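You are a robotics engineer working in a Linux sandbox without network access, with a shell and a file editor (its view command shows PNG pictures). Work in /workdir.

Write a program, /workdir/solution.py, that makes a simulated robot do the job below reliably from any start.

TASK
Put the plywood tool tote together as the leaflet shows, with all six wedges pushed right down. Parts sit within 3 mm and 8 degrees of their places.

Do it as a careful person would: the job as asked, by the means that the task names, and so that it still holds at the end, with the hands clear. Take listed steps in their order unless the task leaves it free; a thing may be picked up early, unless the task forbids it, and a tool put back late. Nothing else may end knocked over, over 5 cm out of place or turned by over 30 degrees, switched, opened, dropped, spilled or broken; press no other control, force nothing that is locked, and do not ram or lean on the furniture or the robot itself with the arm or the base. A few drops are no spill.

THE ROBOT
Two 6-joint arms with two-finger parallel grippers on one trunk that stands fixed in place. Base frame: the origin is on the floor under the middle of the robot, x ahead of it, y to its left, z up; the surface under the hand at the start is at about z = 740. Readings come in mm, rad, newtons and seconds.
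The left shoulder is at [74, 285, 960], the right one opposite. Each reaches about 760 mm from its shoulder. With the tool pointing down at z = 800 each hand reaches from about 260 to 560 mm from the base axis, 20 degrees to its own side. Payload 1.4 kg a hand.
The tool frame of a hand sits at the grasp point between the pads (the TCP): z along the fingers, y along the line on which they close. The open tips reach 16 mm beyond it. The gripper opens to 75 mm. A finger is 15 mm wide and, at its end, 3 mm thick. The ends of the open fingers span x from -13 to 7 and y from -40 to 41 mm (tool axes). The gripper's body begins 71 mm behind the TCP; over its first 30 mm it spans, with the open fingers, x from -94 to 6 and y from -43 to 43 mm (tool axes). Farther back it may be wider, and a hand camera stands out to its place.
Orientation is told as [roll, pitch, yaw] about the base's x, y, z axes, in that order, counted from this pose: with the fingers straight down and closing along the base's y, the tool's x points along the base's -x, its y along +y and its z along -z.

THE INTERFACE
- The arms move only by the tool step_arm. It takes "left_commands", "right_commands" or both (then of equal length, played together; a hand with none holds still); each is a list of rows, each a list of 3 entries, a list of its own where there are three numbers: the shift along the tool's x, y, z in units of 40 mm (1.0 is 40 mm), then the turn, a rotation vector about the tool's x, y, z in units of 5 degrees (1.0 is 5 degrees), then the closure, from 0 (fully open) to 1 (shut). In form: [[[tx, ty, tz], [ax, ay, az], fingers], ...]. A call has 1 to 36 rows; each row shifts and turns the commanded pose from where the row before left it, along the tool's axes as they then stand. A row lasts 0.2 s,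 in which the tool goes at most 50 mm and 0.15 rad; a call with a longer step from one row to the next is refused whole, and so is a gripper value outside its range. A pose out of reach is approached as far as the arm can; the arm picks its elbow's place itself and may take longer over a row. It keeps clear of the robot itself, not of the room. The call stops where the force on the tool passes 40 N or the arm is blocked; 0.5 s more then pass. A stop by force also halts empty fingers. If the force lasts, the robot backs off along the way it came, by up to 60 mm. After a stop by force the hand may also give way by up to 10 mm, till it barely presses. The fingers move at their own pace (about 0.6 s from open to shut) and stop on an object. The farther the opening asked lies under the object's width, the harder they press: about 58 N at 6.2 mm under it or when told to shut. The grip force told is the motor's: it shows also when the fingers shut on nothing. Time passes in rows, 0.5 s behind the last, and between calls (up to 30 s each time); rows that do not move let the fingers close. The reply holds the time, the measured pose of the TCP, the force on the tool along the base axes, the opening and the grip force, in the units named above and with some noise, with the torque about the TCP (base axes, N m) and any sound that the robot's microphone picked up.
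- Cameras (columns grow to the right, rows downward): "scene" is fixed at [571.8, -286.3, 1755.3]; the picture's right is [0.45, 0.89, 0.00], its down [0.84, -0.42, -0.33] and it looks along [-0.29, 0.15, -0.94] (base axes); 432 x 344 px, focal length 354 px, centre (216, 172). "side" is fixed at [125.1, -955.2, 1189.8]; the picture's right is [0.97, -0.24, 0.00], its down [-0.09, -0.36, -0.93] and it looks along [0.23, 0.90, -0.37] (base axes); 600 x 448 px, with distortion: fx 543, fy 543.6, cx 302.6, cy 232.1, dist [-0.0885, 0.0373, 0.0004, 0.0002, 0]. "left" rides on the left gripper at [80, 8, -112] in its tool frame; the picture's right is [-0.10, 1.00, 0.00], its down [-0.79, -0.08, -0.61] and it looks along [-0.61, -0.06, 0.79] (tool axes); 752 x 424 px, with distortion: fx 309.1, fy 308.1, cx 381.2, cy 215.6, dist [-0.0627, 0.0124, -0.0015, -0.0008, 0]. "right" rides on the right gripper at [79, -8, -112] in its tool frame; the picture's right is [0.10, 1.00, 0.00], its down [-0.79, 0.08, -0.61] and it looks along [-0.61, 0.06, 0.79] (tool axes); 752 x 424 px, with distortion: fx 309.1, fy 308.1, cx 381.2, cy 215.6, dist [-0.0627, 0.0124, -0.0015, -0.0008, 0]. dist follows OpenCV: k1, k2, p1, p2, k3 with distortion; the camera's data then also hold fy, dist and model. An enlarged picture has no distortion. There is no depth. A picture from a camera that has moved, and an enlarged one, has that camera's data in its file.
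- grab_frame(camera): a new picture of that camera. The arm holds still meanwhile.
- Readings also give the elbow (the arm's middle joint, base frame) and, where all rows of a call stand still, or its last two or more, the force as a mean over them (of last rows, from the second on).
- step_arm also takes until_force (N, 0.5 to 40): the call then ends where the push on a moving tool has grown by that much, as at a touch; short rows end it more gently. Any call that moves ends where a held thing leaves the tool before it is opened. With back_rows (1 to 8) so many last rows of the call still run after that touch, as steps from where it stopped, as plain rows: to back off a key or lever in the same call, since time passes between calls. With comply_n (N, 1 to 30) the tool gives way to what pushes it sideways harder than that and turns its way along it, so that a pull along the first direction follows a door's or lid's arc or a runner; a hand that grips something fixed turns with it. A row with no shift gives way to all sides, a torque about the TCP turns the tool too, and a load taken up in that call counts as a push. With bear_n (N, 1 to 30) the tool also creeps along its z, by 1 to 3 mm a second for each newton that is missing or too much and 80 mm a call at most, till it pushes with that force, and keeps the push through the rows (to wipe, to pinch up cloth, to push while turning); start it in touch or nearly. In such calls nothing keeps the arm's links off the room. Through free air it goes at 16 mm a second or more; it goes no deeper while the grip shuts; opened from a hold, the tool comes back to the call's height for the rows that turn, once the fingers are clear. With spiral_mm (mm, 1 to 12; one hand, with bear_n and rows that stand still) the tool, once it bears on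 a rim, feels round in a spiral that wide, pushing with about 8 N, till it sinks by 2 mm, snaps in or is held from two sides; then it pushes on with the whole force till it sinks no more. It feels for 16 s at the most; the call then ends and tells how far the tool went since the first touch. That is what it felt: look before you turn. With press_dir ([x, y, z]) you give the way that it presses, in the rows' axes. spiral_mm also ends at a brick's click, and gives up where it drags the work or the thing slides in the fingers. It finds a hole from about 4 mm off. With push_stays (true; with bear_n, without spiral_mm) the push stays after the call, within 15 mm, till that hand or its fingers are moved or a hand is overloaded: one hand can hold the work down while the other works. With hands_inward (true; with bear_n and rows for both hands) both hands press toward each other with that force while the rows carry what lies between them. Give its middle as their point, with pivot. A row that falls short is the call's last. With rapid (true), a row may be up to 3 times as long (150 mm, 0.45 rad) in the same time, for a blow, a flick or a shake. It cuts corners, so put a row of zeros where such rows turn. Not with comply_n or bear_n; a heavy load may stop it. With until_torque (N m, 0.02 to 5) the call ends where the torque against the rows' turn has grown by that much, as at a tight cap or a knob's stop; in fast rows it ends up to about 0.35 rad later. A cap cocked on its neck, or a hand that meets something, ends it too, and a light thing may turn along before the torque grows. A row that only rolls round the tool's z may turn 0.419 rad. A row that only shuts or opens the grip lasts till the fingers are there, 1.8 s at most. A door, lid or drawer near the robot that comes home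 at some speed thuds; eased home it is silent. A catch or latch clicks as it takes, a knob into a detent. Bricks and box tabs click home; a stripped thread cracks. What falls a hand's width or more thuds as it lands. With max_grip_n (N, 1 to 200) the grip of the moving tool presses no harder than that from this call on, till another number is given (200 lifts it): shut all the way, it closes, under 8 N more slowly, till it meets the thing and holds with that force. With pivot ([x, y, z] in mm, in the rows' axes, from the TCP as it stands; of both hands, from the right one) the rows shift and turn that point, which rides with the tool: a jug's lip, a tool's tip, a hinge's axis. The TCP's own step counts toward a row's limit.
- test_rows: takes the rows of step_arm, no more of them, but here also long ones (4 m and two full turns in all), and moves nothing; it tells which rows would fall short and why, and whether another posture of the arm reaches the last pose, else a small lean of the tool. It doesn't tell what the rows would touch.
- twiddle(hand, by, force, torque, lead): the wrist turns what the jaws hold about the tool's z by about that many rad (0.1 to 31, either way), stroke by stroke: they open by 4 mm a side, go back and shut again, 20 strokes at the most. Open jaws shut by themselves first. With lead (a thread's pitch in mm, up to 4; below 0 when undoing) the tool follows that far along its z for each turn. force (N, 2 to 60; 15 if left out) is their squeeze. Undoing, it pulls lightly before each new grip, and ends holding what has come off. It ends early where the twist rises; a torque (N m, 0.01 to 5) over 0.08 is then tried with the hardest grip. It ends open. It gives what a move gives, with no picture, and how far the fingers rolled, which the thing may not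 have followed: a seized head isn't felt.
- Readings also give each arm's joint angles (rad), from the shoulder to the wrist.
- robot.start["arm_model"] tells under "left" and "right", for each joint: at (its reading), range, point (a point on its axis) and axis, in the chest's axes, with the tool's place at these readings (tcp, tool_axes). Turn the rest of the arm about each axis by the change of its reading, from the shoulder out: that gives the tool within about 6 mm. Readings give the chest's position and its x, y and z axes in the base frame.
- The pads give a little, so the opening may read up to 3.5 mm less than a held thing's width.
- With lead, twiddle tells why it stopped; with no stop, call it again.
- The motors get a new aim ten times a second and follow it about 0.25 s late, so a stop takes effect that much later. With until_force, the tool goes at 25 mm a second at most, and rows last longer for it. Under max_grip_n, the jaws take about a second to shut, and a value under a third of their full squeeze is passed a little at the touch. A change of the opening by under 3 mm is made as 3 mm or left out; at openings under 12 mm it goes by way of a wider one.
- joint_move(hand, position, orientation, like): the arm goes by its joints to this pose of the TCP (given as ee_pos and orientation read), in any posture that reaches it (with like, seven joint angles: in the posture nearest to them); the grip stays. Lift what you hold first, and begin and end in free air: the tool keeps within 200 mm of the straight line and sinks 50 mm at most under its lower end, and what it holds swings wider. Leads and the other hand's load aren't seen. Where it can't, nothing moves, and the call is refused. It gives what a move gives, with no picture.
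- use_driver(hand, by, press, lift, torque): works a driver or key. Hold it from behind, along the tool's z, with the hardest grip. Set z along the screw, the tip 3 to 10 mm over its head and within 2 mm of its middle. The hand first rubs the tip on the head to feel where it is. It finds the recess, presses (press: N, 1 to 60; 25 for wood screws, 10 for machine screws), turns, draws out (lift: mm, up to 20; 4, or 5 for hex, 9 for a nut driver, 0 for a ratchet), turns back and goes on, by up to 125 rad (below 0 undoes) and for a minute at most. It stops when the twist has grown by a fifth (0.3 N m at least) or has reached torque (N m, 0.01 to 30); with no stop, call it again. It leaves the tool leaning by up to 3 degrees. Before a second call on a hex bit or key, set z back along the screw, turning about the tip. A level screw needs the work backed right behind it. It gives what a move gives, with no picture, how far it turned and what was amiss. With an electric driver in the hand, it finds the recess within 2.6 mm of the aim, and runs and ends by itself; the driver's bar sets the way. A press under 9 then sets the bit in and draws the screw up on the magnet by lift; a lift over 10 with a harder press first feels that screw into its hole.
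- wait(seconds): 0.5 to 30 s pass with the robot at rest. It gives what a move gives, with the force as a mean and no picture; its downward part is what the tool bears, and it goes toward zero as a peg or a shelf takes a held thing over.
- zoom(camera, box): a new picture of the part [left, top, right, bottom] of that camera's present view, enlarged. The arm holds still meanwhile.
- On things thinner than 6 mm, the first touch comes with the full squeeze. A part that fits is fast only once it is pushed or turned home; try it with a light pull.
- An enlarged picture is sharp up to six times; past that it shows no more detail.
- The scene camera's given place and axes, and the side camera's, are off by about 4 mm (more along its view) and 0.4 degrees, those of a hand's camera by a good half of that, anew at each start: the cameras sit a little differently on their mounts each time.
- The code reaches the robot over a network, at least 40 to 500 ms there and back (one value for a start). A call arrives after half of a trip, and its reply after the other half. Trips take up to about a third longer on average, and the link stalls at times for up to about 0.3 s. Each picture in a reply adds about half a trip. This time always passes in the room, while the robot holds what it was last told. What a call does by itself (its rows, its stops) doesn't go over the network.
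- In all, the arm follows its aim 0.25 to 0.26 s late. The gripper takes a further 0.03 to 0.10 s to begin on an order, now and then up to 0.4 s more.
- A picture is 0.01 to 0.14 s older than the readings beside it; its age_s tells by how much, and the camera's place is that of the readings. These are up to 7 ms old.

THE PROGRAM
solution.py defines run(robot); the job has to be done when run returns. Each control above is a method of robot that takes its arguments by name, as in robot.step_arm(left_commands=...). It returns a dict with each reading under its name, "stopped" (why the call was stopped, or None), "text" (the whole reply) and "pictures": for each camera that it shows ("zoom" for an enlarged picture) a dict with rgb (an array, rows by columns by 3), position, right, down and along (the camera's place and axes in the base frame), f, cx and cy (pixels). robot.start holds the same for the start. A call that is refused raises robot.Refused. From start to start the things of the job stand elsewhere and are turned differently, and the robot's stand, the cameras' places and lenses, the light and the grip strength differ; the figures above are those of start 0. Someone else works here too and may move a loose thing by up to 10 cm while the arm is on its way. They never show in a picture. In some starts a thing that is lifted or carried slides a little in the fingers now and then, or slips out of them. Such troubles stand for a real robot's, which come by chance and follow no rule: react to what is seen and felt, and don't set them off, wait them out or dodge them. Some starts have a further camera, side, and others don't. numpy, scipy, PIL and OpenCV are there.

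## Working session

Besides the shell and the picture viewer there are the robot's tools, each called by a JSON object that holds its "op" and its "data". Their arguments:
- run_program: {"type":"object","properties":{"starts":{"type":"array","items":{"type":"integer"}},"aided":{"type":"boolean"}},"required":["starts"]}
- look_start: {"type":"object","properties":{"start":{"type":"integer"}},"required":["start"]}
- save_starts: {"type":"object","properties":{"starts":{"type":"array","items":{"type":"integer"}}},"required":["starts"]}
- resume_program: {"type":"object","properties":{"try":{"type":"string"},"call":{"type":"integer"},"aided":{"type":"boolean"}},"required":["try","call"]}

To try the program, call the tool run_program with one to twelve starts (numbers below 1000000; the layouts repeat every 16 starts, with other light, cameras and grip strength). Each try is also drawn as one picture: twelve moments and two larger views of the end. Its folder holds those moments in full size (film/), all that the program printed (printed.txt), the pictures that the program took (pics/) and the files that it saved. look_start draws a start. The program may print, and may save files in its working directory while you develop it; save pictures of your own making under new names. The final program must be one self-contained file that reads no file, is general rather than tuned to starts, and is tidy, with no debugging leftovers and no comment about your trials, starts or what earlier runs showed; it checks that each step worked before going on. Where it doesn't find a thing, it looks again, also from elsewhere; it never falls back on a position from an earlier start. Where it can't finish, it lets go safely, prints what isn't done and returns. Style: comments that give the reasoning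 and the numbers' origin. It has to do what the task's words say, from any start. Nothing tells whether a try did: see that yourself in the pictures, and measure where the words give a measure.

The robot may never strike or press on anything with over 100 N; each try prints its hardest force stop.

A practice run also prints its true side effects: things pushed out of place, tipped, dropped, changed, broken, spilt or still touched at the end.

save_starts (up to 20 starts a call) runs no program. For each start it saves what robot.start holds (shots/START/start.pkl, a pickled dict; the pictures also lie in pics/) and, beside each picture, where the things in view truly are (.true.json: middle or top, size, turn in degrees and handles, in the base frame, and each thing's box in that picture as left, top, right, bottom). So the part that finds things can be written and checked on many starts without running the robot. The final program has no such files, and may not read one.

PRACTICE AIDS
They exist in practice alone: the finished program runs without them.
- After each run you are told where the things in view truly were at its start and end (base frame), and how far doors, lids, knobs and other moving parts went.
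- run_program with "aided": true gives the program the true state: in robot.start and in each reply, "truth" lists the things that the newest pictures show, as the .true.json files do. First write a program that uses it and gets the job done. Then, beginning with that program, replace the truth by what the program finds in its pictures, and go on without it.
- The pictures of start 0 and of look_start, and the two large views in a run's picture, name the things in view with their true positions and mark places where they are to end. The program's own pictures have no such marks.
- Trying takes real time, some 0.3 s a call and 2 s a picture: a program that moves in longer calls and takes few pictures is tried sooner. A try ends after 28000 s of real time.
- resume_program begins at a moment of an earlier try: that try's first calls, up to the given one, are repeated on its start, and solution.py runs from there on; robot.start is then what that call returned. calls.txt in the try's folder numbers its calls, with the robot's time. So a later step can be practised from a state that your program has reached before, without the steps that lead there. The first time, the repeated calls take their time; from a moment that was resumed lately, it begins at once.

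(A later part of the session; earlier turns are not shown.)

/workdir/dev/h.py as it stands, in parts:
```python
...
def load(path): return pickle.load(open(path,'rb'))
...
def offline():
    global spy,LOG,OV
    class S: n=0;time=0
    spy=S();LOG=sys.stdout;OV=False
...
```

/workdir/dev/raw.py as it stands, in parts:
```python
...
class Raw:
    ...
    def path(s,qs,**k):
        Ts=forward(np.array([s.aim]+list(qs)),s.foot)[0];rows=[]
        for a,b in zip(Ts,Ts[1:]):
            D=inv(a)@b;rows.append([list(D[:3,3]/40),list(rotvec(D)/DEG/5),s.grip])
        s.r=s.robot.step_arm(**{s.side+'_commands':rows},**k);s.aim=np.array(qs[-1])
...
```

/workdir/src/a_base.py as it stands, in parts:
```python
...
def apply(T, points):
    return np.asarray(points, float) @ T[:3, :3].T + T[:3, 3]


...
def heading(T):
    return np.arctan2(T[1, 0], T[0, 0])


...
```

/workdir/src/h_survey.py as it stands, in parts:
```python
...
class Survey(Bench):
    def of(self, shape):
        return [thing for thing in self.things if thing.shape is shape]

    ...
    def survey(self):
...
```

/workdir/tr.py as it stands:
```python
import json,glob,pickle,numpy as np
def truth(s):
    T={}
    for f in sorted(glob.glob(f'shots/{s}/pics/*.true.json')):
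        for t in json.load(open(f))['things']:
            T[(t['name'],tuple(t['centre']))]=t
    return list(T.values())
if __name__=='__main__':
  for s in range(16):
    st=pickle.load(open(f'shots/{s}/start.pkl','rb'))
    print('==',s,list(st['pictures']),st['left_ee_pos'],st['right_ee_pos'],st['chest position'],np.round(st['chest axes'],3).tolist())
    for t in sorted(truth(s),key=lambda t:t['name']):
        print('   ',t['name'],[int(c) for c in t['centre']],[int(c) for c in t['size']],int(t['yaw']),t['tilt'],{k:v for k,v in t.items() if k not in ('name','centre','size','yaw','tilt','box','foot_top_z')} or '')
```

{"op": "run_program", "data": {"starts": [0,1,2,3,4,6,8,10,12,13,14,15]}}

```text
start 0: the program ran to its end; ended at 28 s after 22 calls; force stops 0; side effects: none; picture: runs/014_start0/film.png
truly, at the start (base frame, mm): tote floor middle [372.0, -170.0, 758.0], turned -85.0 degrees; handle bar middle [495.0, -148.0, 767.0], turned -97.0 degrees; tote end middle [362.0, 258.0, 824.0], turned -12.0 degrees; tote side middle [350.0, 205.0, 776.0], turned -12.0 degrees; tote divider middle [338.0, 151.0, 776.0], turned -12.0 degrees; tote end middle [379.0, -508.0, 824.0], turned -9.0 degrees; tote side middle [387.0, -454.0, 776.0], turned -9.0 degrees; tote divider middle [396.0, -399.0, 776.0], turned -9.0 degrees; wedge middle [187.0, 28.0, 763.0], turned -118.0 degrees; wedge middle [252.0, -7.0, 763.0], turned -114.0 degrees; wedge middle [188.0, -106.0, 763.0], turned 28.0 degrees; wedge middle [220.0, -143.0, 770.0], turned -90.0 degrees; wedge middle [276.0, -216.0, 746.0], turned -10.0 degrees; wedge middle [220.0, -235.0, 770.0], turned -90.0 degrees; right panel holder middle [387.0, -454.0, 752.0], turned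 -99.0 degrees; wedge block middle [220.0, -120.0, 754.0], turned -90.0 degrees
truly, at the end (base frame, mm): tote floor middle [372.0, -170.0, 758.0], turned -85.0 degrees; handle bar middle [495.0, -148.0, 767.0], turned -97.0 degrees; tote end middle [362.0, 258.0, 824.0], turned -12.0 degrees; tote side middle [350.0, 205.0, 776.0], turned -12.0 degrees; tote divider middle [338.0, 151.0, 776.0], turned -12.0 degrees; tote end middle [379.0, -508.0, 824.0], turned -9.0 degrees; tote side middle [387.0, -454.0, 776.0], turned -9.0 degrees; tote divider middle [396.0, -399.0, 776.0], turned -9.0 degrees; wedge middle [187.0, 28.0, 763.0], turned -118.0 degrees; wedge middle [252.0, -7.0, 763.0], turned -114.0 degrees; wedge middle [188.0, -106.0, 763.0], turned 28.0 degrees; wedge middle [220.0, -143.0, 770.0], turned -90.0 degrees; wedge middle [276.0, -216.0, 746.0], turned -10.0 degrees; wedge middle [220.0, -235.0, 770.0], turned -90.0 degrees; wedge block middle [220.0, -120.0, 754.0], turned -90.0 degrees; left panel holder middle [350.0, 205.0, 752.0], turned -102.0 degrees

start 1: the program ran to its end; ended at 23 s after 19 calls; force stops 0; side effects: none; picture: runs/014_start1/film.png
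truly, at the start (base frame, mm): tote floor middle [406.0, -15.0, 758.0], turned -97.0 degrees; handle bar middle [543.0, -81.0, 767.0], turned -87.0 degrees; tote end middle [425.0, 348.0, 824.0], turned -10.0 degrees; tote side middle [415.0, 294.0, 776.0], turned -10.0 degrees; tote divider middle [405.0, 240.0, 776.0], turned -10.0 degrees; tote end middle [391.0, -425.0, 824.0], turned -21.0 degrees; tote side middle [411.0, -374.0, 776.0], turned -21.0 degrees; tote divider middle [430.0, -322.0, 776.0], turned -21.0 degrees; wedge middle [239.0, 108.0, 763.0], turned 28.0 degrees; wedge middle [303.0, 80.0, 763.0], turned -132.0 degrees; wedge middle [315.0, 33.0, 748.0], turned 126.0 degrees; wedge middle [270.0, -43.0, 770.0], turned -90.0 degrees; wedge middle [270.0, -89.0, 770.0], turned -90.0 degrees; wedge middle [238.0, -121.0, 763.0], turned -159.0 degrees; wedge block middle [270.0, -20.0, 754.0], turned -90.0 degrees; left panel holder middle [415.0, 294.0, 752.0], turned -100.0 degrees
truly, at the end (base frame, mm): tote floor middle [406.0, -15.0, 758.0], turned -97.0 degrees; handle bar middle [543.0, -81.0, 767.0], turned -87.0 degrees; tote end middle [425.0, 348.0, 824.0], turned -10.0 degrees; tote side middle [415.0, 294.0, 776.0], turned -10.0 degrees; tote divider middle [405.0, 240.0, 776.0], turned -10.0 degrees; tote end middle [391.0, -425.0, 824.0], turned -21.0 degrees; tote side middle [411.0, -374.0, 776.0], turned -21.0 degrees; tote divider middle [430.0, -322.0, 776.0], turned -21.0 degrees; wedge middle [239.0, 108.0, 763.0], turned 28.0 degrees; wedge middle [303.0, 80.0, 763.0], turned -132.0 degrees; wedge middle [315.0, 33.0, 748.0], turned 126.0 degrees; wedge middle [270.0, -43.0, 770.0], turned -90.0 degrees; wedge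 middle [270.0, -89.0, 770.0], turned -90.0 degrees; wedge middle [238.0, -121.0, 763.0], turned -159.0 degrees; wedge block middle [270.0, -20.0, 754.0], turned -90.0 degrees; left panel holder middle [415.0, 294.0, 752.0], turned -100.0 degrees

start 2: the program ran to its end; ended at 31 s after 21 calls; force stops 0; side effects: none; picture: runs/014_start2/film.png
truly, at the start (base frame, mm): tote floor middle [516.0, 42.0, 758.0], turned -99.0 degrees; handle bar middle [644.0, 66.0, 767.0], turned -91.0 degrees; tote end middle [517.0, 422.0, 824.0], turned 1.0 degrees; tote side middle [518.0, 367.0, 776.0], turned 1.0 degrees; tote divider middle [520.0, 312.0, 776.0], turned 1.0 degrees; tote end middle [514.0, -370.0, 824.0], turned -1.0 degrees; tote side middle [515.0, -315.0, 776.0], turned -1.0 degrees; tote divider middle [515.0, -260.0, 776.0], turned -1.0 degrees; wedge middle [370.0, 145.0, 770.0], turned -90.0 degrees; wedge middle [336.0, 127.0, 763.0], turned 123.0 degrees; wedge middle [370.0, 53.0, 770.0], turned -90.0 degrees; wedge middle [370.0, 7.0, 770.0], turned -90.0 degrees; wedge middle [404.0, -19.0, 763.0], turned -177.0 degrees; wedge middle [403.0, -108.0, 763.0], turned -58.0 degrees; wedge block middle [370.0, 30.0, 754.0], turned -90.0 degrees; left panel holder middle [518.0, 367.0, 752.0], turned -89.0 degrees
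truly, at the end (base frame, mm): tote floor middle [516.0, 42.0, 758.0], turned -99.0 degrees; handle bar middle [644.0, 66.0, 767.0], turned -91.0 degrees; tote end middle [517.0, 422.0, 824.0], turned 1.0 degrees; tote side middle [518.0, 367.0, 776.0], turned 1.0 degrees; tote divider middle [520.0, 312.0, 776.0], turned 1.0 degrees; tote end middle [514.0, -370.0, 824.0], turned -1.0 degrees; tote side middle [515.0, -315.0, 776.0], turned -1.0 degrees; tote divider middle [515.0, -260.0, 776.0], turned -1.0 degrees; wedge middle [370.0, 145.0, 770.0], turned -90.0 degrees; wedge middle [336.0, 127.0, 763.0], turned 123.0 degrees; wedge middle [370.0, 53.0, 770.0], turned -90.0 degrees; wedge middle [370.0, 7.0, 770.0], turned -90.0 degrees; wedge middle [404.0, -19.0, 763.0], turned -177.0 degrees; wedge middle [403.0, -108.0, 763.0], turned -58.0 degrees; wedge block middle [370.0, 30.0, 754.0], turned -90.0 degrees; right panel holder middle [515.0, -315.0, 752.0], turned -91.0 degrees

start 3: the program ran to its end; ended at 28 s after 24 calls; force stops 0; side effects: none; picture: runs/014_start3/film.png
truly, at the start (base frame, mm): tote floor middle [363.0, 34.0, 758.0], turned 77.0 degrees; handle bar middle [505.0, 60.0, 767.0], turned -88.0 degrees; tote end middle [359.0, 442.0, 824.0], turned 4.0 degrees; tote side middle [362.0, 387.0, 776.0], turned 4.0 degrees; tote divider middle [366.0, 333.0, 776.0], turned 4.0 degrees; tote end middle [332.0, -348.0, 824.0], turned 6.0 degrees; tote side middle [326.0, -293.0, 776.0], turned 6.0 degrees; tote divider middle [320.0, -238.0, 776.0], turned 6.0 degrees; wedge middle [193.0, 167.0, 763.0], turned -171.0 degrees; wedge middle [191.0, 75.0, 763.0], turned -98.0 degrees; wedge middle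 [224.0, 119.0, 770.0], turned -89.0 degrees; wedge middle [225.0, 73.0, 770.0], turned -89.0 degrees; wedge middle [225.0, 27.0, 770.0], turned -89.0 degrees; wedge middle [225.0, -19.0, 770.0], turned -89.0 degrees; wedge block middle [224.0, 96.0, 754.0], turned -89.0 degrees; left panel holder middle [362.0, 387.0, 752.0], turned -86.0 degrees
truly, at the end (base frame, mm): tote floor middle [363.0, 34.0, 758.0], turned 77.0 degrees; handle bar middle [505.0, 60.0, 767.0], turned -88.0 degrees; tote end middle [359.0, 442.0, 824.0], turned 4.0 degrees; tote side middle [362.0, 387.0, 776.0], turned 4.0 degrees; tote divider middle [366.0, 333.0, 776.0], turned 4.0 degrees; tote end middle [332.0, -348.0, 824.0], turned 6.0 degrees; tote side middle [326.0, -293.0, 776.0], turned 6.0 degrees; tote divider middle [320.0, -238.0, 776.0], turned 6.0 degrees; wedge middle [193.0, 167.0, 763.0], turned -171.0 degrees; wedge middle [191.0, 75.0, 763.0], turned -98.0 degrees; wedge middle [224.0, 119.0, 770.0], turned -89.0 degrees; wedge middle [225.0, 73.0, 770.0], turned -89.0 degrees; wedge middle [225.0, 27.0, 770.0], turned -89.0 degrees; wedge middle [225.0, -19.0, 770.0], turned -89.0 degrees; wedge block middle [224.0, 96.0, 754.0], turned -89.0 degrees; right panel holder middle [326.0, -293.0, 752.0], turned -84.0 degrees

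start 4: the program ran to its end; ended at 33 s after 20 calls; force stops 0; side effects: none; picture: runs/014_start4/film.png
truly, at the start (base frame, mm): tote floor middle [551.0, 43.0, 758.0], turned -85.0 degrees; handle bar middle [688.0, -6.0, 767.0], turned -88.0 degrees; tote end middle [537.0, 384.0, 824.0], turned 0.0 degrees; tote side middle [537.0, 329.0, 776.0], turned 0.0 degrees; tote divider middle [537.0, 274.0, 776.0], turned 0.0 degrees; tote end middle [571.0, -401.0, 824.0], turned 12.0 degrees; tote side middle [560.0, -348.0, 776.0], turned 12.0 degrees; tote divider middle [549.0, -294.0, 776.0], turned 12.0 degrees; wedge middle [451.0, 124.0, 763.0], turned 41.0 degrees; wedge middle [448.0, 28.0, 763.0], turned 16.0 degrees; wedge middle [450.0, -19.0, 763.0], turned -17.0 degrees; wedge middle [418.0, -16.0, 770.0], turned -89.0 degrees; wedge middle [454.0, -90.0, 763.0], turned -28.0 degrees; wedge middle [419.0, -108.0, 770.0], turned -89.0 degrees; wedge block middle [418.0, 7.0, 754.0], turned -89.0 degrees; left panel holder middle [537.0, 329.0, 752.0], turned -90.0 degrees
truly, at the end (base frame, mm): tote floor middle [551.0, 43.0, 758.0], turned -85.0 degrees; handle bar middle [688.0, -6.0, 767.0], turned -88.0 degrees; tote end middle [537.0, 384.0, 824.0], turned 0.0 degrees; tote side middle [537.0, 329.0, 776.0], turned 0.0 degrees; tote divider middle [537.0, 274.0, 776.0], turned 0.0 degrees; tote end middle [571.0, -401.0, 824.0], turned 12.0 degrees; tote side middle [560.0, -348.0, 776.0], turned 12.0 degrees; tote divider middle [549.0, -294.0, 776.0], turned 12.0 degrees; wedge middle [451.0, 124.0, 763.0], turned 41.0 degrees; wedge middle [448.0, 28.0, 763.0], turned 16.0 degrees; wedge middle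 [450.0, -19.0, 763.0], turned -17.0 degrees; wedge middle [418.0, -16.0, 770.0], turned -89.0 degrees; wedge middle [454.0, -90.0, 763.0], turned -28.0 degrees; wedge middle [419.0, -108.0, 770.0], turned -89.0 degrees; wedge block middle [418.0, 7.0, 754.0], turned -89.0 degrees; right panel holder middle [560.0, -348.0, 752.0], turned -78.0 degrees

start 6: the program ran to its end; ended at 26 s after 19 calls; force stops 0; side effects: none; picture: runs/014_start6/film.png
truly, at the start (base frame, mm): tote floor middle [415.0, -61.0, 758.0], turned 95.0 degrees; handle bar middle [566.0, -146.0, 767.0], turned -80.0 degrees; tote end middle [437.0, 260.0, 824.0], turned -4.0 degrees; tote side middle [433.0, 205.0, 776.0], turned -4.0 degrees; tote divider middle [429.0, 150.0, 776.0], turned -4.0 degrees; tote end middle [474.0, -494.0, 824.0], turned 3.0 degrees; tote side middle [471.0, -439.0, 776.0], turned 3.0 degrees; tote divider middle [468.0, -384.0, 776.0], turned 3.0 degrees; wedge middle [273.0, -4.0, 770.0], turned -89.0 degrees; wedge middle [274.0, -50.0, 770.0], turned -89.0 degrees; wedge middle [321.0, -73.0, 746.0], turned 47.0 degrees; wedge middle [275.0, -142.0, 770.0], turned -89.0 degrees; wedge middle [240.0, -257.0, 763.0], turned 0.0 degrees; wedge middle [277.0, -234.0, 770.0], turned -89.0 degrees; wedge block middle [275.0, -119.0, 754.0], turned -89.0 degrees; left panel holder middle [433.0, 205.0, 752.0], turned -94.0 degrees
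truly, at the end (base frame, mm): tote floor middle [415.0, -61.0, 758.0], turned 95.0 degrees; handle bar middle [566.0, -146.0, 767.0], turned -80.0 degrees; tote end middle [437.0, 260.0, 824.0], turned -4.0 degrees; tote side middle [433.0, 205.0, 776.0], turned -4.0 degrees; tote divider middle [429.0, 150.0, 776.0], turned -4.0 degrees; tote end middle [474.0, -494.0, 824.0], turned 3.0 degrees; tote side middle [471.0, -439.0, 776.0], turned 3.0 degrees; tote divider middle [468.0, -384.0, 776.0], turned 3.0 degrees; wedge middle [273.0, -4.0, 770.0], turned -89.0 degrees; wedge middle [274.0, -50.0, 770.0], turned -89.0 degrees; wedge middle [321.0, -73.0, 746.0], turned 47.0 degrees; wedge middle [275.0, -142.0, 770.0], turned -89.0 degrees; wedge middle [240.0, -257.0, 763.0], turned 0.0 degrees; wedge middle [277.0, -234.0, 770.0], turned -89.0 degrees; right panel holder middle [471.0, -439.0, 752.0], turned -87.0 degrees; wedge block middle [275.0, -119.0, 754.0], turned -89.0 degrees

start 8: the program ran to its end; ended at 26 s after 19 calls; force stops 0; side effects: none; picture: runs/014_start8/film.png
truly, at the start (base frame, mm): tote floor middle [520.0, -188.0, 758.0], turned 77.0 degrees; handle bar middle [651.0, -170.0, 767.0], turned -90.0 degrees; tote end middle [554.0, 271.0, 824.0], turned -9.0 degrees; tote side middle [545.0, 217.0, 776.0], turned -9.0 degrees; tote divider middle [537.0, 162.0, 776.0], turned -9.0 degrees; tote end middle [509.0, -530.0, 824.0], turned -2.0 degrees; tote side middle [511.0, -475.0, 776.0], turned -2.0 degrees; tote divider middle [513.0, -420.0, 776.0], turned -2.0 degrees; wedge middle [426.0, 56.0, 746.0], turned 80.0 degrees; wedge middle [392.0, -44.0, 770.0], turned -92.0 degrees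; wedge middle [391.0, -90.0, 770.0], turned -92.0 degrees; wedge middle [389.0, -136.0, 770.0], turned -92.0 degrees; wedge middle [388.0, -182.0, 770.0], turned -92.0 degrees; wedge middle [387.0, -228.0, 770.0], turned -92.0 degrees; wedge block middle [390.0, -113.0, 754.0], turned -92.0 degrees; right panel holder middle [511.0, -475.0, 752.0], turned -92.0 degrees
truly, at the end (base frame, mm): tote floor middle [520.0, -188.0, 758.0], turned 77.0 degrees; handle bar middle [651.0, -170.0, 767.0], turned -90.0 degrees; tote end middle [554.0, 271.0, 824.0], turned -9.0 degrees; tote side middle [545.0, 217.0, 776.0], turned -9.0 degrees; tote divider middle [537.0, 162.0, 776.0], turned -9.0 degrees; tote end middle [509.0, -530.0, 824.0], turned -2.0 degrees; tote side middle [511.0, -475.0, 776.0], turned -2.0 degrees; tote divider middle [513.0, -420.0, 776.0], turned -2.0 degrees; wedge middle [426.0, 56.0, 746.0], turned 80.0 degrees; wedge middle [392.0, -44.0, 770.0], turned -92.0 degrees; wedge middle [391.0, -90.0, 770.0], turned -92.0 degrees; wedge middle [389.0, -136.0, 770.0], turned -92.0 degrees; wedge middle [388.0, -182.0, 770.0], turned -92.0 degrees; wedge middle [387.0, -228.0, 770.0], turned -92.0 degrees; wedge block middle [390.0, -113.0, 754.0], turned -92.0 degrees; left panel holder middle [545.0, 217.0, 752.0], turned -99.0 degrees

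start 10: the program ran to its end; ended at 24 s after 19 calls; force stops 0; side effects: none; picture: runs/014_start10/film.png
truly, at the start (base frame, mm): tote floor middle [526.0, -26.0, 758.0], turned -102.0 degrees; handle bar middle [654.0, 47.0, 767.0], turned -87.0 degrees; tote end middle [497.0, 402.0, 824.0], turned 8.0 degrees; tote side middle [505.0, 347.0, 776.0], turned 8.0 degrees; tote divider middle [513.0, 293.0, 776.0], turned 8.0 degrees; tote end middle [568.0, -350.0, 824.0], turned 6.0 degrees; tote side middle [562.0, -295.0, 776.0], turned 6.0 degrees; tote divider middle [557.0, -241.0, 776.0], turned 6.0 degrees; wedge middle [403.0, 179.0, 763.0], turned -85.0 degrees; wedge middle [326.0, 77.0, 748.0], turned -31.0 degrees; wedge middle [370.0, 53.0, 770.0], turned -90.0 degrees; wedge middle [370.0, 7.0, 770.0], turned -90.0 degrees; wedge middle [402.0, -49.0, 763.0], turned -53.0 degrees; wedge middle [370.0, -85.0, 770.0], turned -90.0 degrees; wedge block middle [370.0, 30.0, 754.0], turned -90.0 degrees; left panel holder middle [505.0, 347.0, 752.0], turned -82.0 degrees
truly, at the end (base frame, mm): tote floor middle [526.0, -26.0, 758.0], turned -102.0 degrees; handle bar middle [654.0, 47.0, 767.0], turned -87.0 degrees; tote end middle [497.0, 402.0, 824.0], turned 8.0 degrees; tote side middle [505.0, 347.0, 776.0], turned 8.0 degrees; tote divider middle [513.0, 293.0, 776.0], turned 8.0 degrees; tote end middle [568.0, -350.0, 824.0], turned 6.0 degrees; tote side middle [562.0, -295.0, 776.0], turned 6.0 degrees; tote divider middle [557.0, -241.0, 776.0], turned 6.0 degrees; wedge middle [403.0, 179.0, 763.0], turned -85.0 degrees; wedge middle [326.0, 77.0, 748.0], turned -31.0 degrees; wedge middle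 [370.0, 53.0, 770.0], turned -90.0 degrees; wedge middle [370.0, 7.0, 770.0], turned -90.0 degrees; wedge middle [402.0, -49.0, 763.0], turned -53.0 degrees; wedge middle [370.0, -85.0, 770.0], turned -90.0 degrees; wedge block middle [370.0, 30.0, 754.0], turned -90.0 degrees; right panel holder middle [562.0, -295.0, 752.0], turned -84.0 degrees

start 12: the program ran to its end; ended at 29 s after 21 calls; force stops 0; side effects: none; picture: runs/014_start12/film.png
truly, at the start (base frame, mm): tote floor middle [351.0, -62.0, 758.0], turned -94.0 degrees; handle bar middle [505.0, -84.0, 767.0], turned -84.0 degrees; tote end middle [327.0, 280.0, 824.0], turned 20.0 degrees; tote side middle [346.0, 228.0, 776.0], turned 20.0 degrees; tote divider middle [365.0, 176.0, 776.0], turned 20.0 degrees; tote end middle [332.0, -496.0, 824.0], turned -22.0 degrees; tote side middle [353.0, -445.0, 776.0], turned -22.0 degrees; tote divider middle [373.0, -394.0, 776.0], turned -22.0 degrees; wedge middle [210.0, 12.0, 763.0], turned 60.0 degrees; wedge middle [209.0, -87.0, 770.0], turned -88.0 degrees; wedge middle [211.0, -133.0, 770.0], turned -88.0 degrees; wedge middle [213.0, -179.0, 770.0], turned -88.0 degrees; wedge middle [252.0, -159.0, 763.0], turned 9.0 degrees; wedge middle [217.0, -271.0, 770.0], turned -88.0 degrees; wedge block middle [212.0, -156.0, 754.0], turned -88.0 degrees; left panel holder middle [346.0, 228.0, 752.0], turned -70.0 degrees
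truly, at the end (base frame, mm): tote floor middle [351.0, -62.0, 758.0], turned -94.0 degrees; handle bar middle [505.0, -84.0, 767.0], turned -84.0 degrees; tote end middle [327.0, 280.0, 824.0], turned 20.0 degrees; tote side middle [346.0, 228.0, 776.0], turned 20.0 degrees; tote divider middle [365.0, 176.0, 776.0], turned 20.0 degrees; tote end middle [332.0, -496.0, 824.0], turned -22.0 degrees; tote side middle [353.0, -445.0, 776.0], turned -22.0 degrees; tote divider middle [373.0, -394.0, 776.0], turned -22.0 degrees; wedge middle [210.0, 12.0, 763.0], turned 60.0 degrees; wedge middle [209.0, -87.0, 770.0], turned -88.0 degrees; wedge middle [211.0, -133.0, 770.0], turned -88.0 degrees; wedge middle [213.0, -179.0, 770.0], turned -88.0 degrees; wedge middle [252.0, -159.0, 763.0], turned 9.0 degrees; wedge middle [217.0, -271.0, 770.0], turned -88.0 degrees; right panel holder middle [353.0, -445.0, 752.0], turned -112.0 degrees; wedge block middle [212.0, -156.0, 754.0], turned -88.0 degrees

start 13: the program ran to its end; ended at 24 s after 19 calls; force stops 0; side effects: none; picture: runs/014_start13/film.png
truly, at the start (base frame, mm): tote floor middle [489.0, -23.0, 758.0], turned 83.0 degrees; handle bar middle [642.0, -146.0, 767.0], turned -68.0 degrees; tote end middle [482.0, 288.0, 824.0], turned -1.0 degrees; tote side middle [481.0, 233.0, 776.0], turned -1.0 degrees; tote divider middle [479.0, 178.0, 776.0], turned -1.0 degrees; tote end middle [499.0, -529.0, 824.0], turned 12.0 degrees; tote side middle [488.0, -475.0, 776.0], turned 12.0 degrees; tote divider middle [476.0, -422.0, 776.0], turned 12.0 degrees; wedge middle [370.0, -5.0, 770.0], turned -90.0 degrees; wedge middle [370.0, -51.0, 770.0], turned -90.0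 degrees; wedge middle [370.0, -97.0, 770.0], turned -90.0 degrees; wedge middle [370.0, -143.0, 770.0], turned -90.0 degrees; wedge middle [307.0, -164.0, 746.0], turned 27.0 degrees; wedge middle [370.0, -235.0, 770.0], turned -90.0 degrees; wedge block middle [370.0, -120.0, 754.0], turned -90.0 degrees; left panel holder middle [481.0, 233.0, 752.0], turned -91.0 degrees
truly, at the end (base frame, mm): tote floor middle [489.0, -23.0, 758.0], turned 83.0 degrees; handle bar middle [642.0, -146.0, 767.0], turned -68.0 degrees; tote end middle [482.0, 288.0, 824.0], turned -1.0 degrees; tote side middle [481.0, 233.0, 776.0], turned -1.0 degrees; tote divider middle [479.0, 178.0, 776.0], turned -1.0 degrees; tote end middle [499.0, -529.0, 824.0], turned 12.0 degrees; tote side middle [488.0, -475.0, 776.0], turned 12.0 degrees; tote divider middle [476.0, -422.0, 776.0], turned 12.0 degrees; wedge middle [370.0, -5.0, 770.0], turned -90.0 degrees; wedge middle [370.0, -51.0, 770.0], turned -90.0 degrees; wedge middle [370.0, -97.0, 770.0], turned -90.0 degrees; wedge middle [370.0, -143.0, 770.0], turned -90.0 degrees; wedge middle [307.0, -164.0, 746.0], turned 27.0 degrees; wedge middle [370.0, -235.0, 770.0], turned -90.0 degrees; wedge block middle [370.0, -120.0, 754.0], turned -90.0 degrees; right panel holder middle [488.0, -475.0, 752.0], turned -78.0 degrees

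start 14: the program ran to its end; ended at 26 s after 20 calls; force stops 0; side effects: none; picture: runs/014_start14/film.png
truly, at the start (base frame, mm): tote floor middle [526.0, 107.0, 758.0], turned 79.0 degrees; handle bar middle [654.0, 63.0, 767.0], turned -88.0 degrees; tote end middle [534.0, 439.0, 824.0], turned -7.0 degrees; tote side middle [526.0, 385.0, 776.0], turned -7.0 degrees; tote divider middle [519.0, 330.0, 776.0], turned -7.0 degrees; tote end middle [476.0, -356.0, 824.0], turned -9.0 degrees; tote side middle [485.0, -301.0, 776.0], turned -9.0 degrees; tote divider middle [493.0, -247.0, 776.0], turned -9.0 degrees; wedge middle [376.0, 181.0, 763.0], turned -106.0 degrees; wedge middle [368.0, 98.0, 770.0], turned -94.0 degrees; wedge middle [365.0, 52.0, 770.0], turned -94.0 degrees; wedge middle [414.0, 20.0, 748.0], turned 77.0 degrees; wedge middle [359.0, -40.0, 770.0], turned -94.0 degrees; wedge middle [356.0, -86.0, 770.0], turned -94.0 degrees; wedge block middle [364.0, 29.0, 754.0], turned -94.0 degrees; right panel holder middle [485.0, -301.0, 752.0], turned -99.0 degrees
truly, at the end (base frame, mm): tote floor middle [526.0, 107.0, 758.0], turned 79.0 degrees; handle bar middle [654.0, 63.0, 767.0], turned -88.0 degrees; tote end middle [534.0, 439.0, 824.0], turned -7.0 degrees; tote side middle [526.0, 385.0, 776.0], turned -7.0 degrees; tote divider middle [519.0, 330.0, 776.0], turned -7.0 degrees; tote end middle [476.0, -356.0, 824.0], turned -9.0 degrees; tote side middle [485.0, -301.0, 776.0], turned -9.0 degrees; tote divider middle [493.0, -247.0, 776.0], turned -9.0 degrees; wedge middle [376.0, 181.0, 763.0], turned -106.0 degrees; wedge middle [368.0, 98.0, 770.0], turned -94.0 degrees;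 wedge middle [365.0, 52.0, 770.0], turned -94.0 degrees; wedge middle [414.0, 20.0, 748.0], turned 77.0 degrees; wedge middle [359.0, -40.0, 770.0], turned -94.0 degrees; wedge middle [356.0, -86.0, 770.0], turned -94.0 degrees; wedge block middle [364.0, 29.0, 754.0], turned -94.0 degrees; left panel holder middle [526.0, 385.0, 752.0], turned -97.0 degrees

start 15: the program ran to its end; ended at 22 s after 19 calls; force stops 0; side effects: none; picture: runs/014_start15/film.png
truly, at the start (base frame, mm): tote floor middle [448.0, -10.0, 758.0], turned -89.0 degrees; handle bar middle [607.0, 32.0, 767.0], turned -93.0 degrees; tote end middle [442.0, 403.0, 824.0], turned 9.0 degrees; tote side middle [450.0, 348.0, 776.0], turned 9.0 degrees; tote divider middle [458.0, 294.0, 776.0], turned 9.0 degrees; tote end middle [419.0, -345.0, 824.0], turned -13.0 degrees; tote side middle [431.0, -291.0, 776.0], turned -13.0 degrees; tote divider middle [444.0, -238.0, 776.0], turned -13.0 degrees; wedge middle [275.0, 140.0, 748.0], turned 123.0 degrees; wedge middle [320.0, 99.0, 770.0], turned -90.0 degrees; wedge middle [320.0, 53.0, 770.0], turned -90.0 degrees; wedge middle [320.0, 7.0, 770.0], turned -90.0 degrees; wedge middle [369.0, -42.0, 746.0], turned -122.0 degrees; wedge middle [292.0, -138.0, 763.0], turned -119.0 degrees; wedge block middle [320.0, 30.0, 754.0], turned -90.0 degrees; right panel holder middle [431.0, -291.0, 752.0], turned -103.0 degrees
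truly, at the end (base frame, mm): tote floor middle [448.0, -10.0, 758.0], turned -89.0 degrees; handle bar middle [607.0, 32.0, 767.0], turned -93.0 degrees; tote end middle [442.0, 403.0, 824.0], turned 9.0 degrees; tote side middle [450.0, 348.0, 776.0], turned 9.0 degrees; tote divider middle [458.0, 294.0, 776.0], turned 9.0 degrees; tote end middle [419.0, -345.0, 824.0], turned -13.0 degrees; tote side middle [431.0, -291.0, 776.0], turned -13.0 degrees; tote divider middle [444.0, -238.0, 776.0], turned -13.0 degrees; wedge middle [275.0, 140.0, 748.0], turned 123.0 degrees; wedge middle [320.0, 99.0, 770.0], turned -90.0 degrees; wedge middle [320.0, 53.0, 770.0], turned -90.0 degrees; wedge middle [320.0, 7.0, 770.0], turned -90.0 degrees; wedge middle [369.0, -42.0, 746.0], turned -122.0 degrees; wedge middle [292.0, -138.0, 763.0], turned -119.0 degrees; wedge block middle [320.0, 30.0, 754.0], turned -90.0 degrees; left panel holder middle [450.0, 348.0, 752.0], turned -81.0 degrees
```

```bash
cd /workdir; cd dev; python - <<'E'
from h import *
import sys;sys.path.insert(0,'..')
offline()
os.chdir('..')
from tr import truth
for s in (0,1,2,3,4,6,8,10,12,13,14,15):
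    b=load(f'runs/014_start{s}/survey.pkl');T=truth(s)
    off=b.floor.T[:2,3]-np.array([t for t in T if t['name']=='tote floor'][0]['centre'][:2])
    W=[t for t in T if t['name']=='wedge'];out=[]
    for w in b.of(WEDGE):
        c=apply(w.T,(0,0,2.5))-np.r_[off,0]
        t=min(W,key=lambda t:norm(t['centre']-c));dy=(heading(w.T)/DEG-t['yaw']+90)%180-90
        out.append(f"{norm(t['centre']-c):.1f}"+(f"/{dy:.0f}" if t['tilt']<10 else f"/z{c[2]-t['centre'][2]:.0f}"))
    L=b.of(LEAFLET)
    print(s,off.round(1),out,L and (L[0].T[:2,3].round(),round(heading(L[0].T)/DEG)),b.bar.T[:2,3].round())
E
du -sh /workdir/runs; df -h /workdir | tail -1
```

```text
0 [-0.5 -2.5] ['1.1/z0', '0.7/-0', '0.6/-2', '1.6/-1', '2.0/-0', '1.5/-1'] (array([ 571., -202.]), 2) [ 494. -152.]
1 [-7.1 -3.2] ['0.7/z0', '0.7/-1', '0.6/-8', '1.2/-1', '0.5/1', '0.6/0'] (array([632.,  80.]), 2) [536. -83.]
2 [1.5 2. ] ['1.1/-0', '0.7/-0', '0.6/-1', '0.7/0', '0.7/0', '0.5/-0'] (array([702.,  37.]), -3) [643.  66.]
3 [6.5 1.7] ['1.0/-2', '0.6/-2', '0.5/-1', '0.9/1', '0.5/-1', '0.5/-0'] (array([564., -22.]), -2) [511.  62.]
4 [-4.9 -4.2] ['2.3/1', '1.6/0', '0.9/-2', '1.1/-0', '1.3/-0', '1.2/0'] (array([779., -22.]), 0) [681. -10.]
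6 [-3. -5.] ['0.1/z0', '1.0/0', '0.6/-0', '1.1/0', '1.0/-1', '0.7/-0'] (array([628., -97.]), 3) [ 563. -151.]
8 [0.4 1.6] ['0.7/z0', '0.6/2', '1.2/2', '0.9/2', '1.2/-3', '0.7/2'] (array([ 741., -256.]), 0) [ 649. -169.]
10 [4.  8.8] ['0.5/z0', '0.5/0', '22.0/-0', '0.6/0', '0.8/1', '0.8/-2'] (array([714., 106.]), 4) [657.  56.]
12 [1.8 1.3] ['0.7/1', '0.6/1', '0.6/1', '0.6/1', '0.7/-1', '0.8/-1'] (array([568., -88.]), -2) [508. -83.]
13 [ 3.4 -4.4] ['0.7/z0', '0.7/1', '0.6/-0', '0.6/0', '0.7/0', '0.6/-0'] (array([746., -20.]), -3) [ 644. -151.]
14 [ 2.  -2.6] ['2.1/z0', '2.7/-0', '2.7/-0', '3.0/-0', '2.8/-0', '1.7/1'] (array([735., -10.]), 6) [653.  59.]
15 [4.4 2.6] ['0.6/z0', '0.7/z0', '0.6/-1', '0.5/-1', '0.5/-1', '0.5/-0'] (array([668.,  28.]), 3) [611.  35.]
984M	/workdir/runs
/dev/vda        252G  2.5G   79G   4% /
```

```bash
cd /workdir; grep guess runs/014_start10/log.txt | cut -c1-130 | head -30; cd dev;  python - <<'E'
from h import *
offline()
b=load(f'../runs/014_start10/survey.pkl')
for w in b.of(WEDGE): print(w.T[:3,3],w.parent)
E
```

```text
[  10    8.2]      guess [319.  77. 761.] [0. 0. 1.] False 194 8.3 (58, 0.5517241379310345) True
[  10    8.2]      guess [319.  78. 761.] [0. 0. 1.] False 168 6.6 (63, 0.4126984126984127) False
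[  10    8.2]      guess [330.  89. 746.] [-0.5 -0.8  0. ] False 332 14.4 (76, 0.631578947368421) True
[  10    8.2]      guess [328.  83. 746.] [0.6 0.8 0. ] False 280 13.8 (79, 0.5443037974683544) False
[  10    8.2]      guess [331.  88. 748.] [-0.5 -0.9  0. ] False 469 26.1 (77, 0.974025974025974) True
[  10    8.2]      guess [328.  82. 748.] [0.5 0.9 0. ] False 414 13.6 (74, 0.6756756756756757) True
[  11    8.2]      guess [374.  16. 768.] [ 0. -0.  1.] True 237 12.2 (44, 0.8636363636363636) True
[  11    8.2]      guess [368.  15. 789.] [0. 0. 1.] False 234 12.9 (51, 0.8431372549019608) True
[  11    8.2]      guess [368.  18. 789.] [0. 0. 1.] False 213 6.9 (60, 0.3333333333333333) False
[  11    8.2]      guess [365.  32. 774.] [ 0.5 -0.9  0. ] False 204 4.0 (78, 0.15384615384615385) False
[  11    8.2]      guess [366.   0. 774.] [0.6 0.8 0. ] False 212 4.4 (78, 0.1282051282051282) False
[  11    8.2]      guess [366.  33. 776.] [ 0.5 -0.9  0. ] False 194 3.8 (74, 0.21621621621621623) False
[  11    8.2]      guess [367.   1. 776.] [0.5 0.8 0. ] False 186 4.6 (74, 0.14864864864864866) False
[  12    8.2]      guess [369. -76. 789.] [0. 0. 1.] False 252 18.6 (66, 0.8636363636363636) True
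[  12    8.2]      guess [368. -76. 789.] [0. 0. 1.] False 239 7.0 (64, 0.328125) False
[  12    8.2]      guess [379. -57. 774.] [-0. -1.  0.] False 221 6.7 (68, 0.29411764705882354) False
[  12    8.2]      guess [378. -69. 774.] [0. 1. 0.] False 141 5.1 (68, 0.19117647058823528) False
[  12    8.2]      guess [379. -58. 776.] [-0. -1.  0.] False 190 5.9 (68, 0.3235294117647059) False
[  12    8.2]      guess [374. -68. 776.] [-0.4  0.9  0. ] False 172 4.3 (77, 0.14285714285714285) False
[  13    8.2]      guess [374.  62. 768.] [ 0. -0.  1.] True 225 20.5 (56, 1.0) True
[  13    8.2]      guess [368.  61. 789.] [0. 0. 1.] False 220 18.5 (66, 0.9242424242424242) True
[  13    8.2]      guess [368.  63. 789.] [0. 0. 1.] False 208 7.3 (64, 0.375) False
[  13    8.2]      guess [370.  45. 774.] [0.4 0.9 0. ] False 209 3.8 (78, 0.08974358974358974) False
[  13    8.2]      guess [363.  75. 774.] [ 0.6 -0.8  0. ] False 201 5.1 (78, 0.23076923076923078) False
[  13    8.2]      guess [365.  76. 776.] [ 0.5 -0.9  0. ] False 196 4.3 (74, 0.1891891891891892) False
[  13    8.2]      guess [365.  44. 776.] [0.5 0.8 0. ] False 181 4.8 (74, 0.22972972972972974) False
[  14    8.2]      guess [407. 188. 761.] [0. 0. 1.] False 159 19.7 (67, 0.9402985074626866) True
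[  14    8.2]      guess [407. 188. 761.] [0. 0. 1.] False 126 10.0 (54, 0.5925925925925926) False
[  15    8.2]      guess [406. -40. 761.] [0. 0. 1.] False 163 16.7 (60, 0.9333333333333333) True
[  15    8.2]      guess [408. -41. 761.] [0. 0. 1.] False 149 9.1 (50, 0.5) True
[330.73  87.87 748.  ] None
[373.79  15.85 768.  ] <lib.Body object at 0x7f4099393750>
[369.6  -77.81 789.  ] None
[373.67  62.02 768.  ] <lib.Body object at 0x7f4099393750>
[406.43 188.09 761.  ] None
[406.01 -39.61 761.  ] None
```

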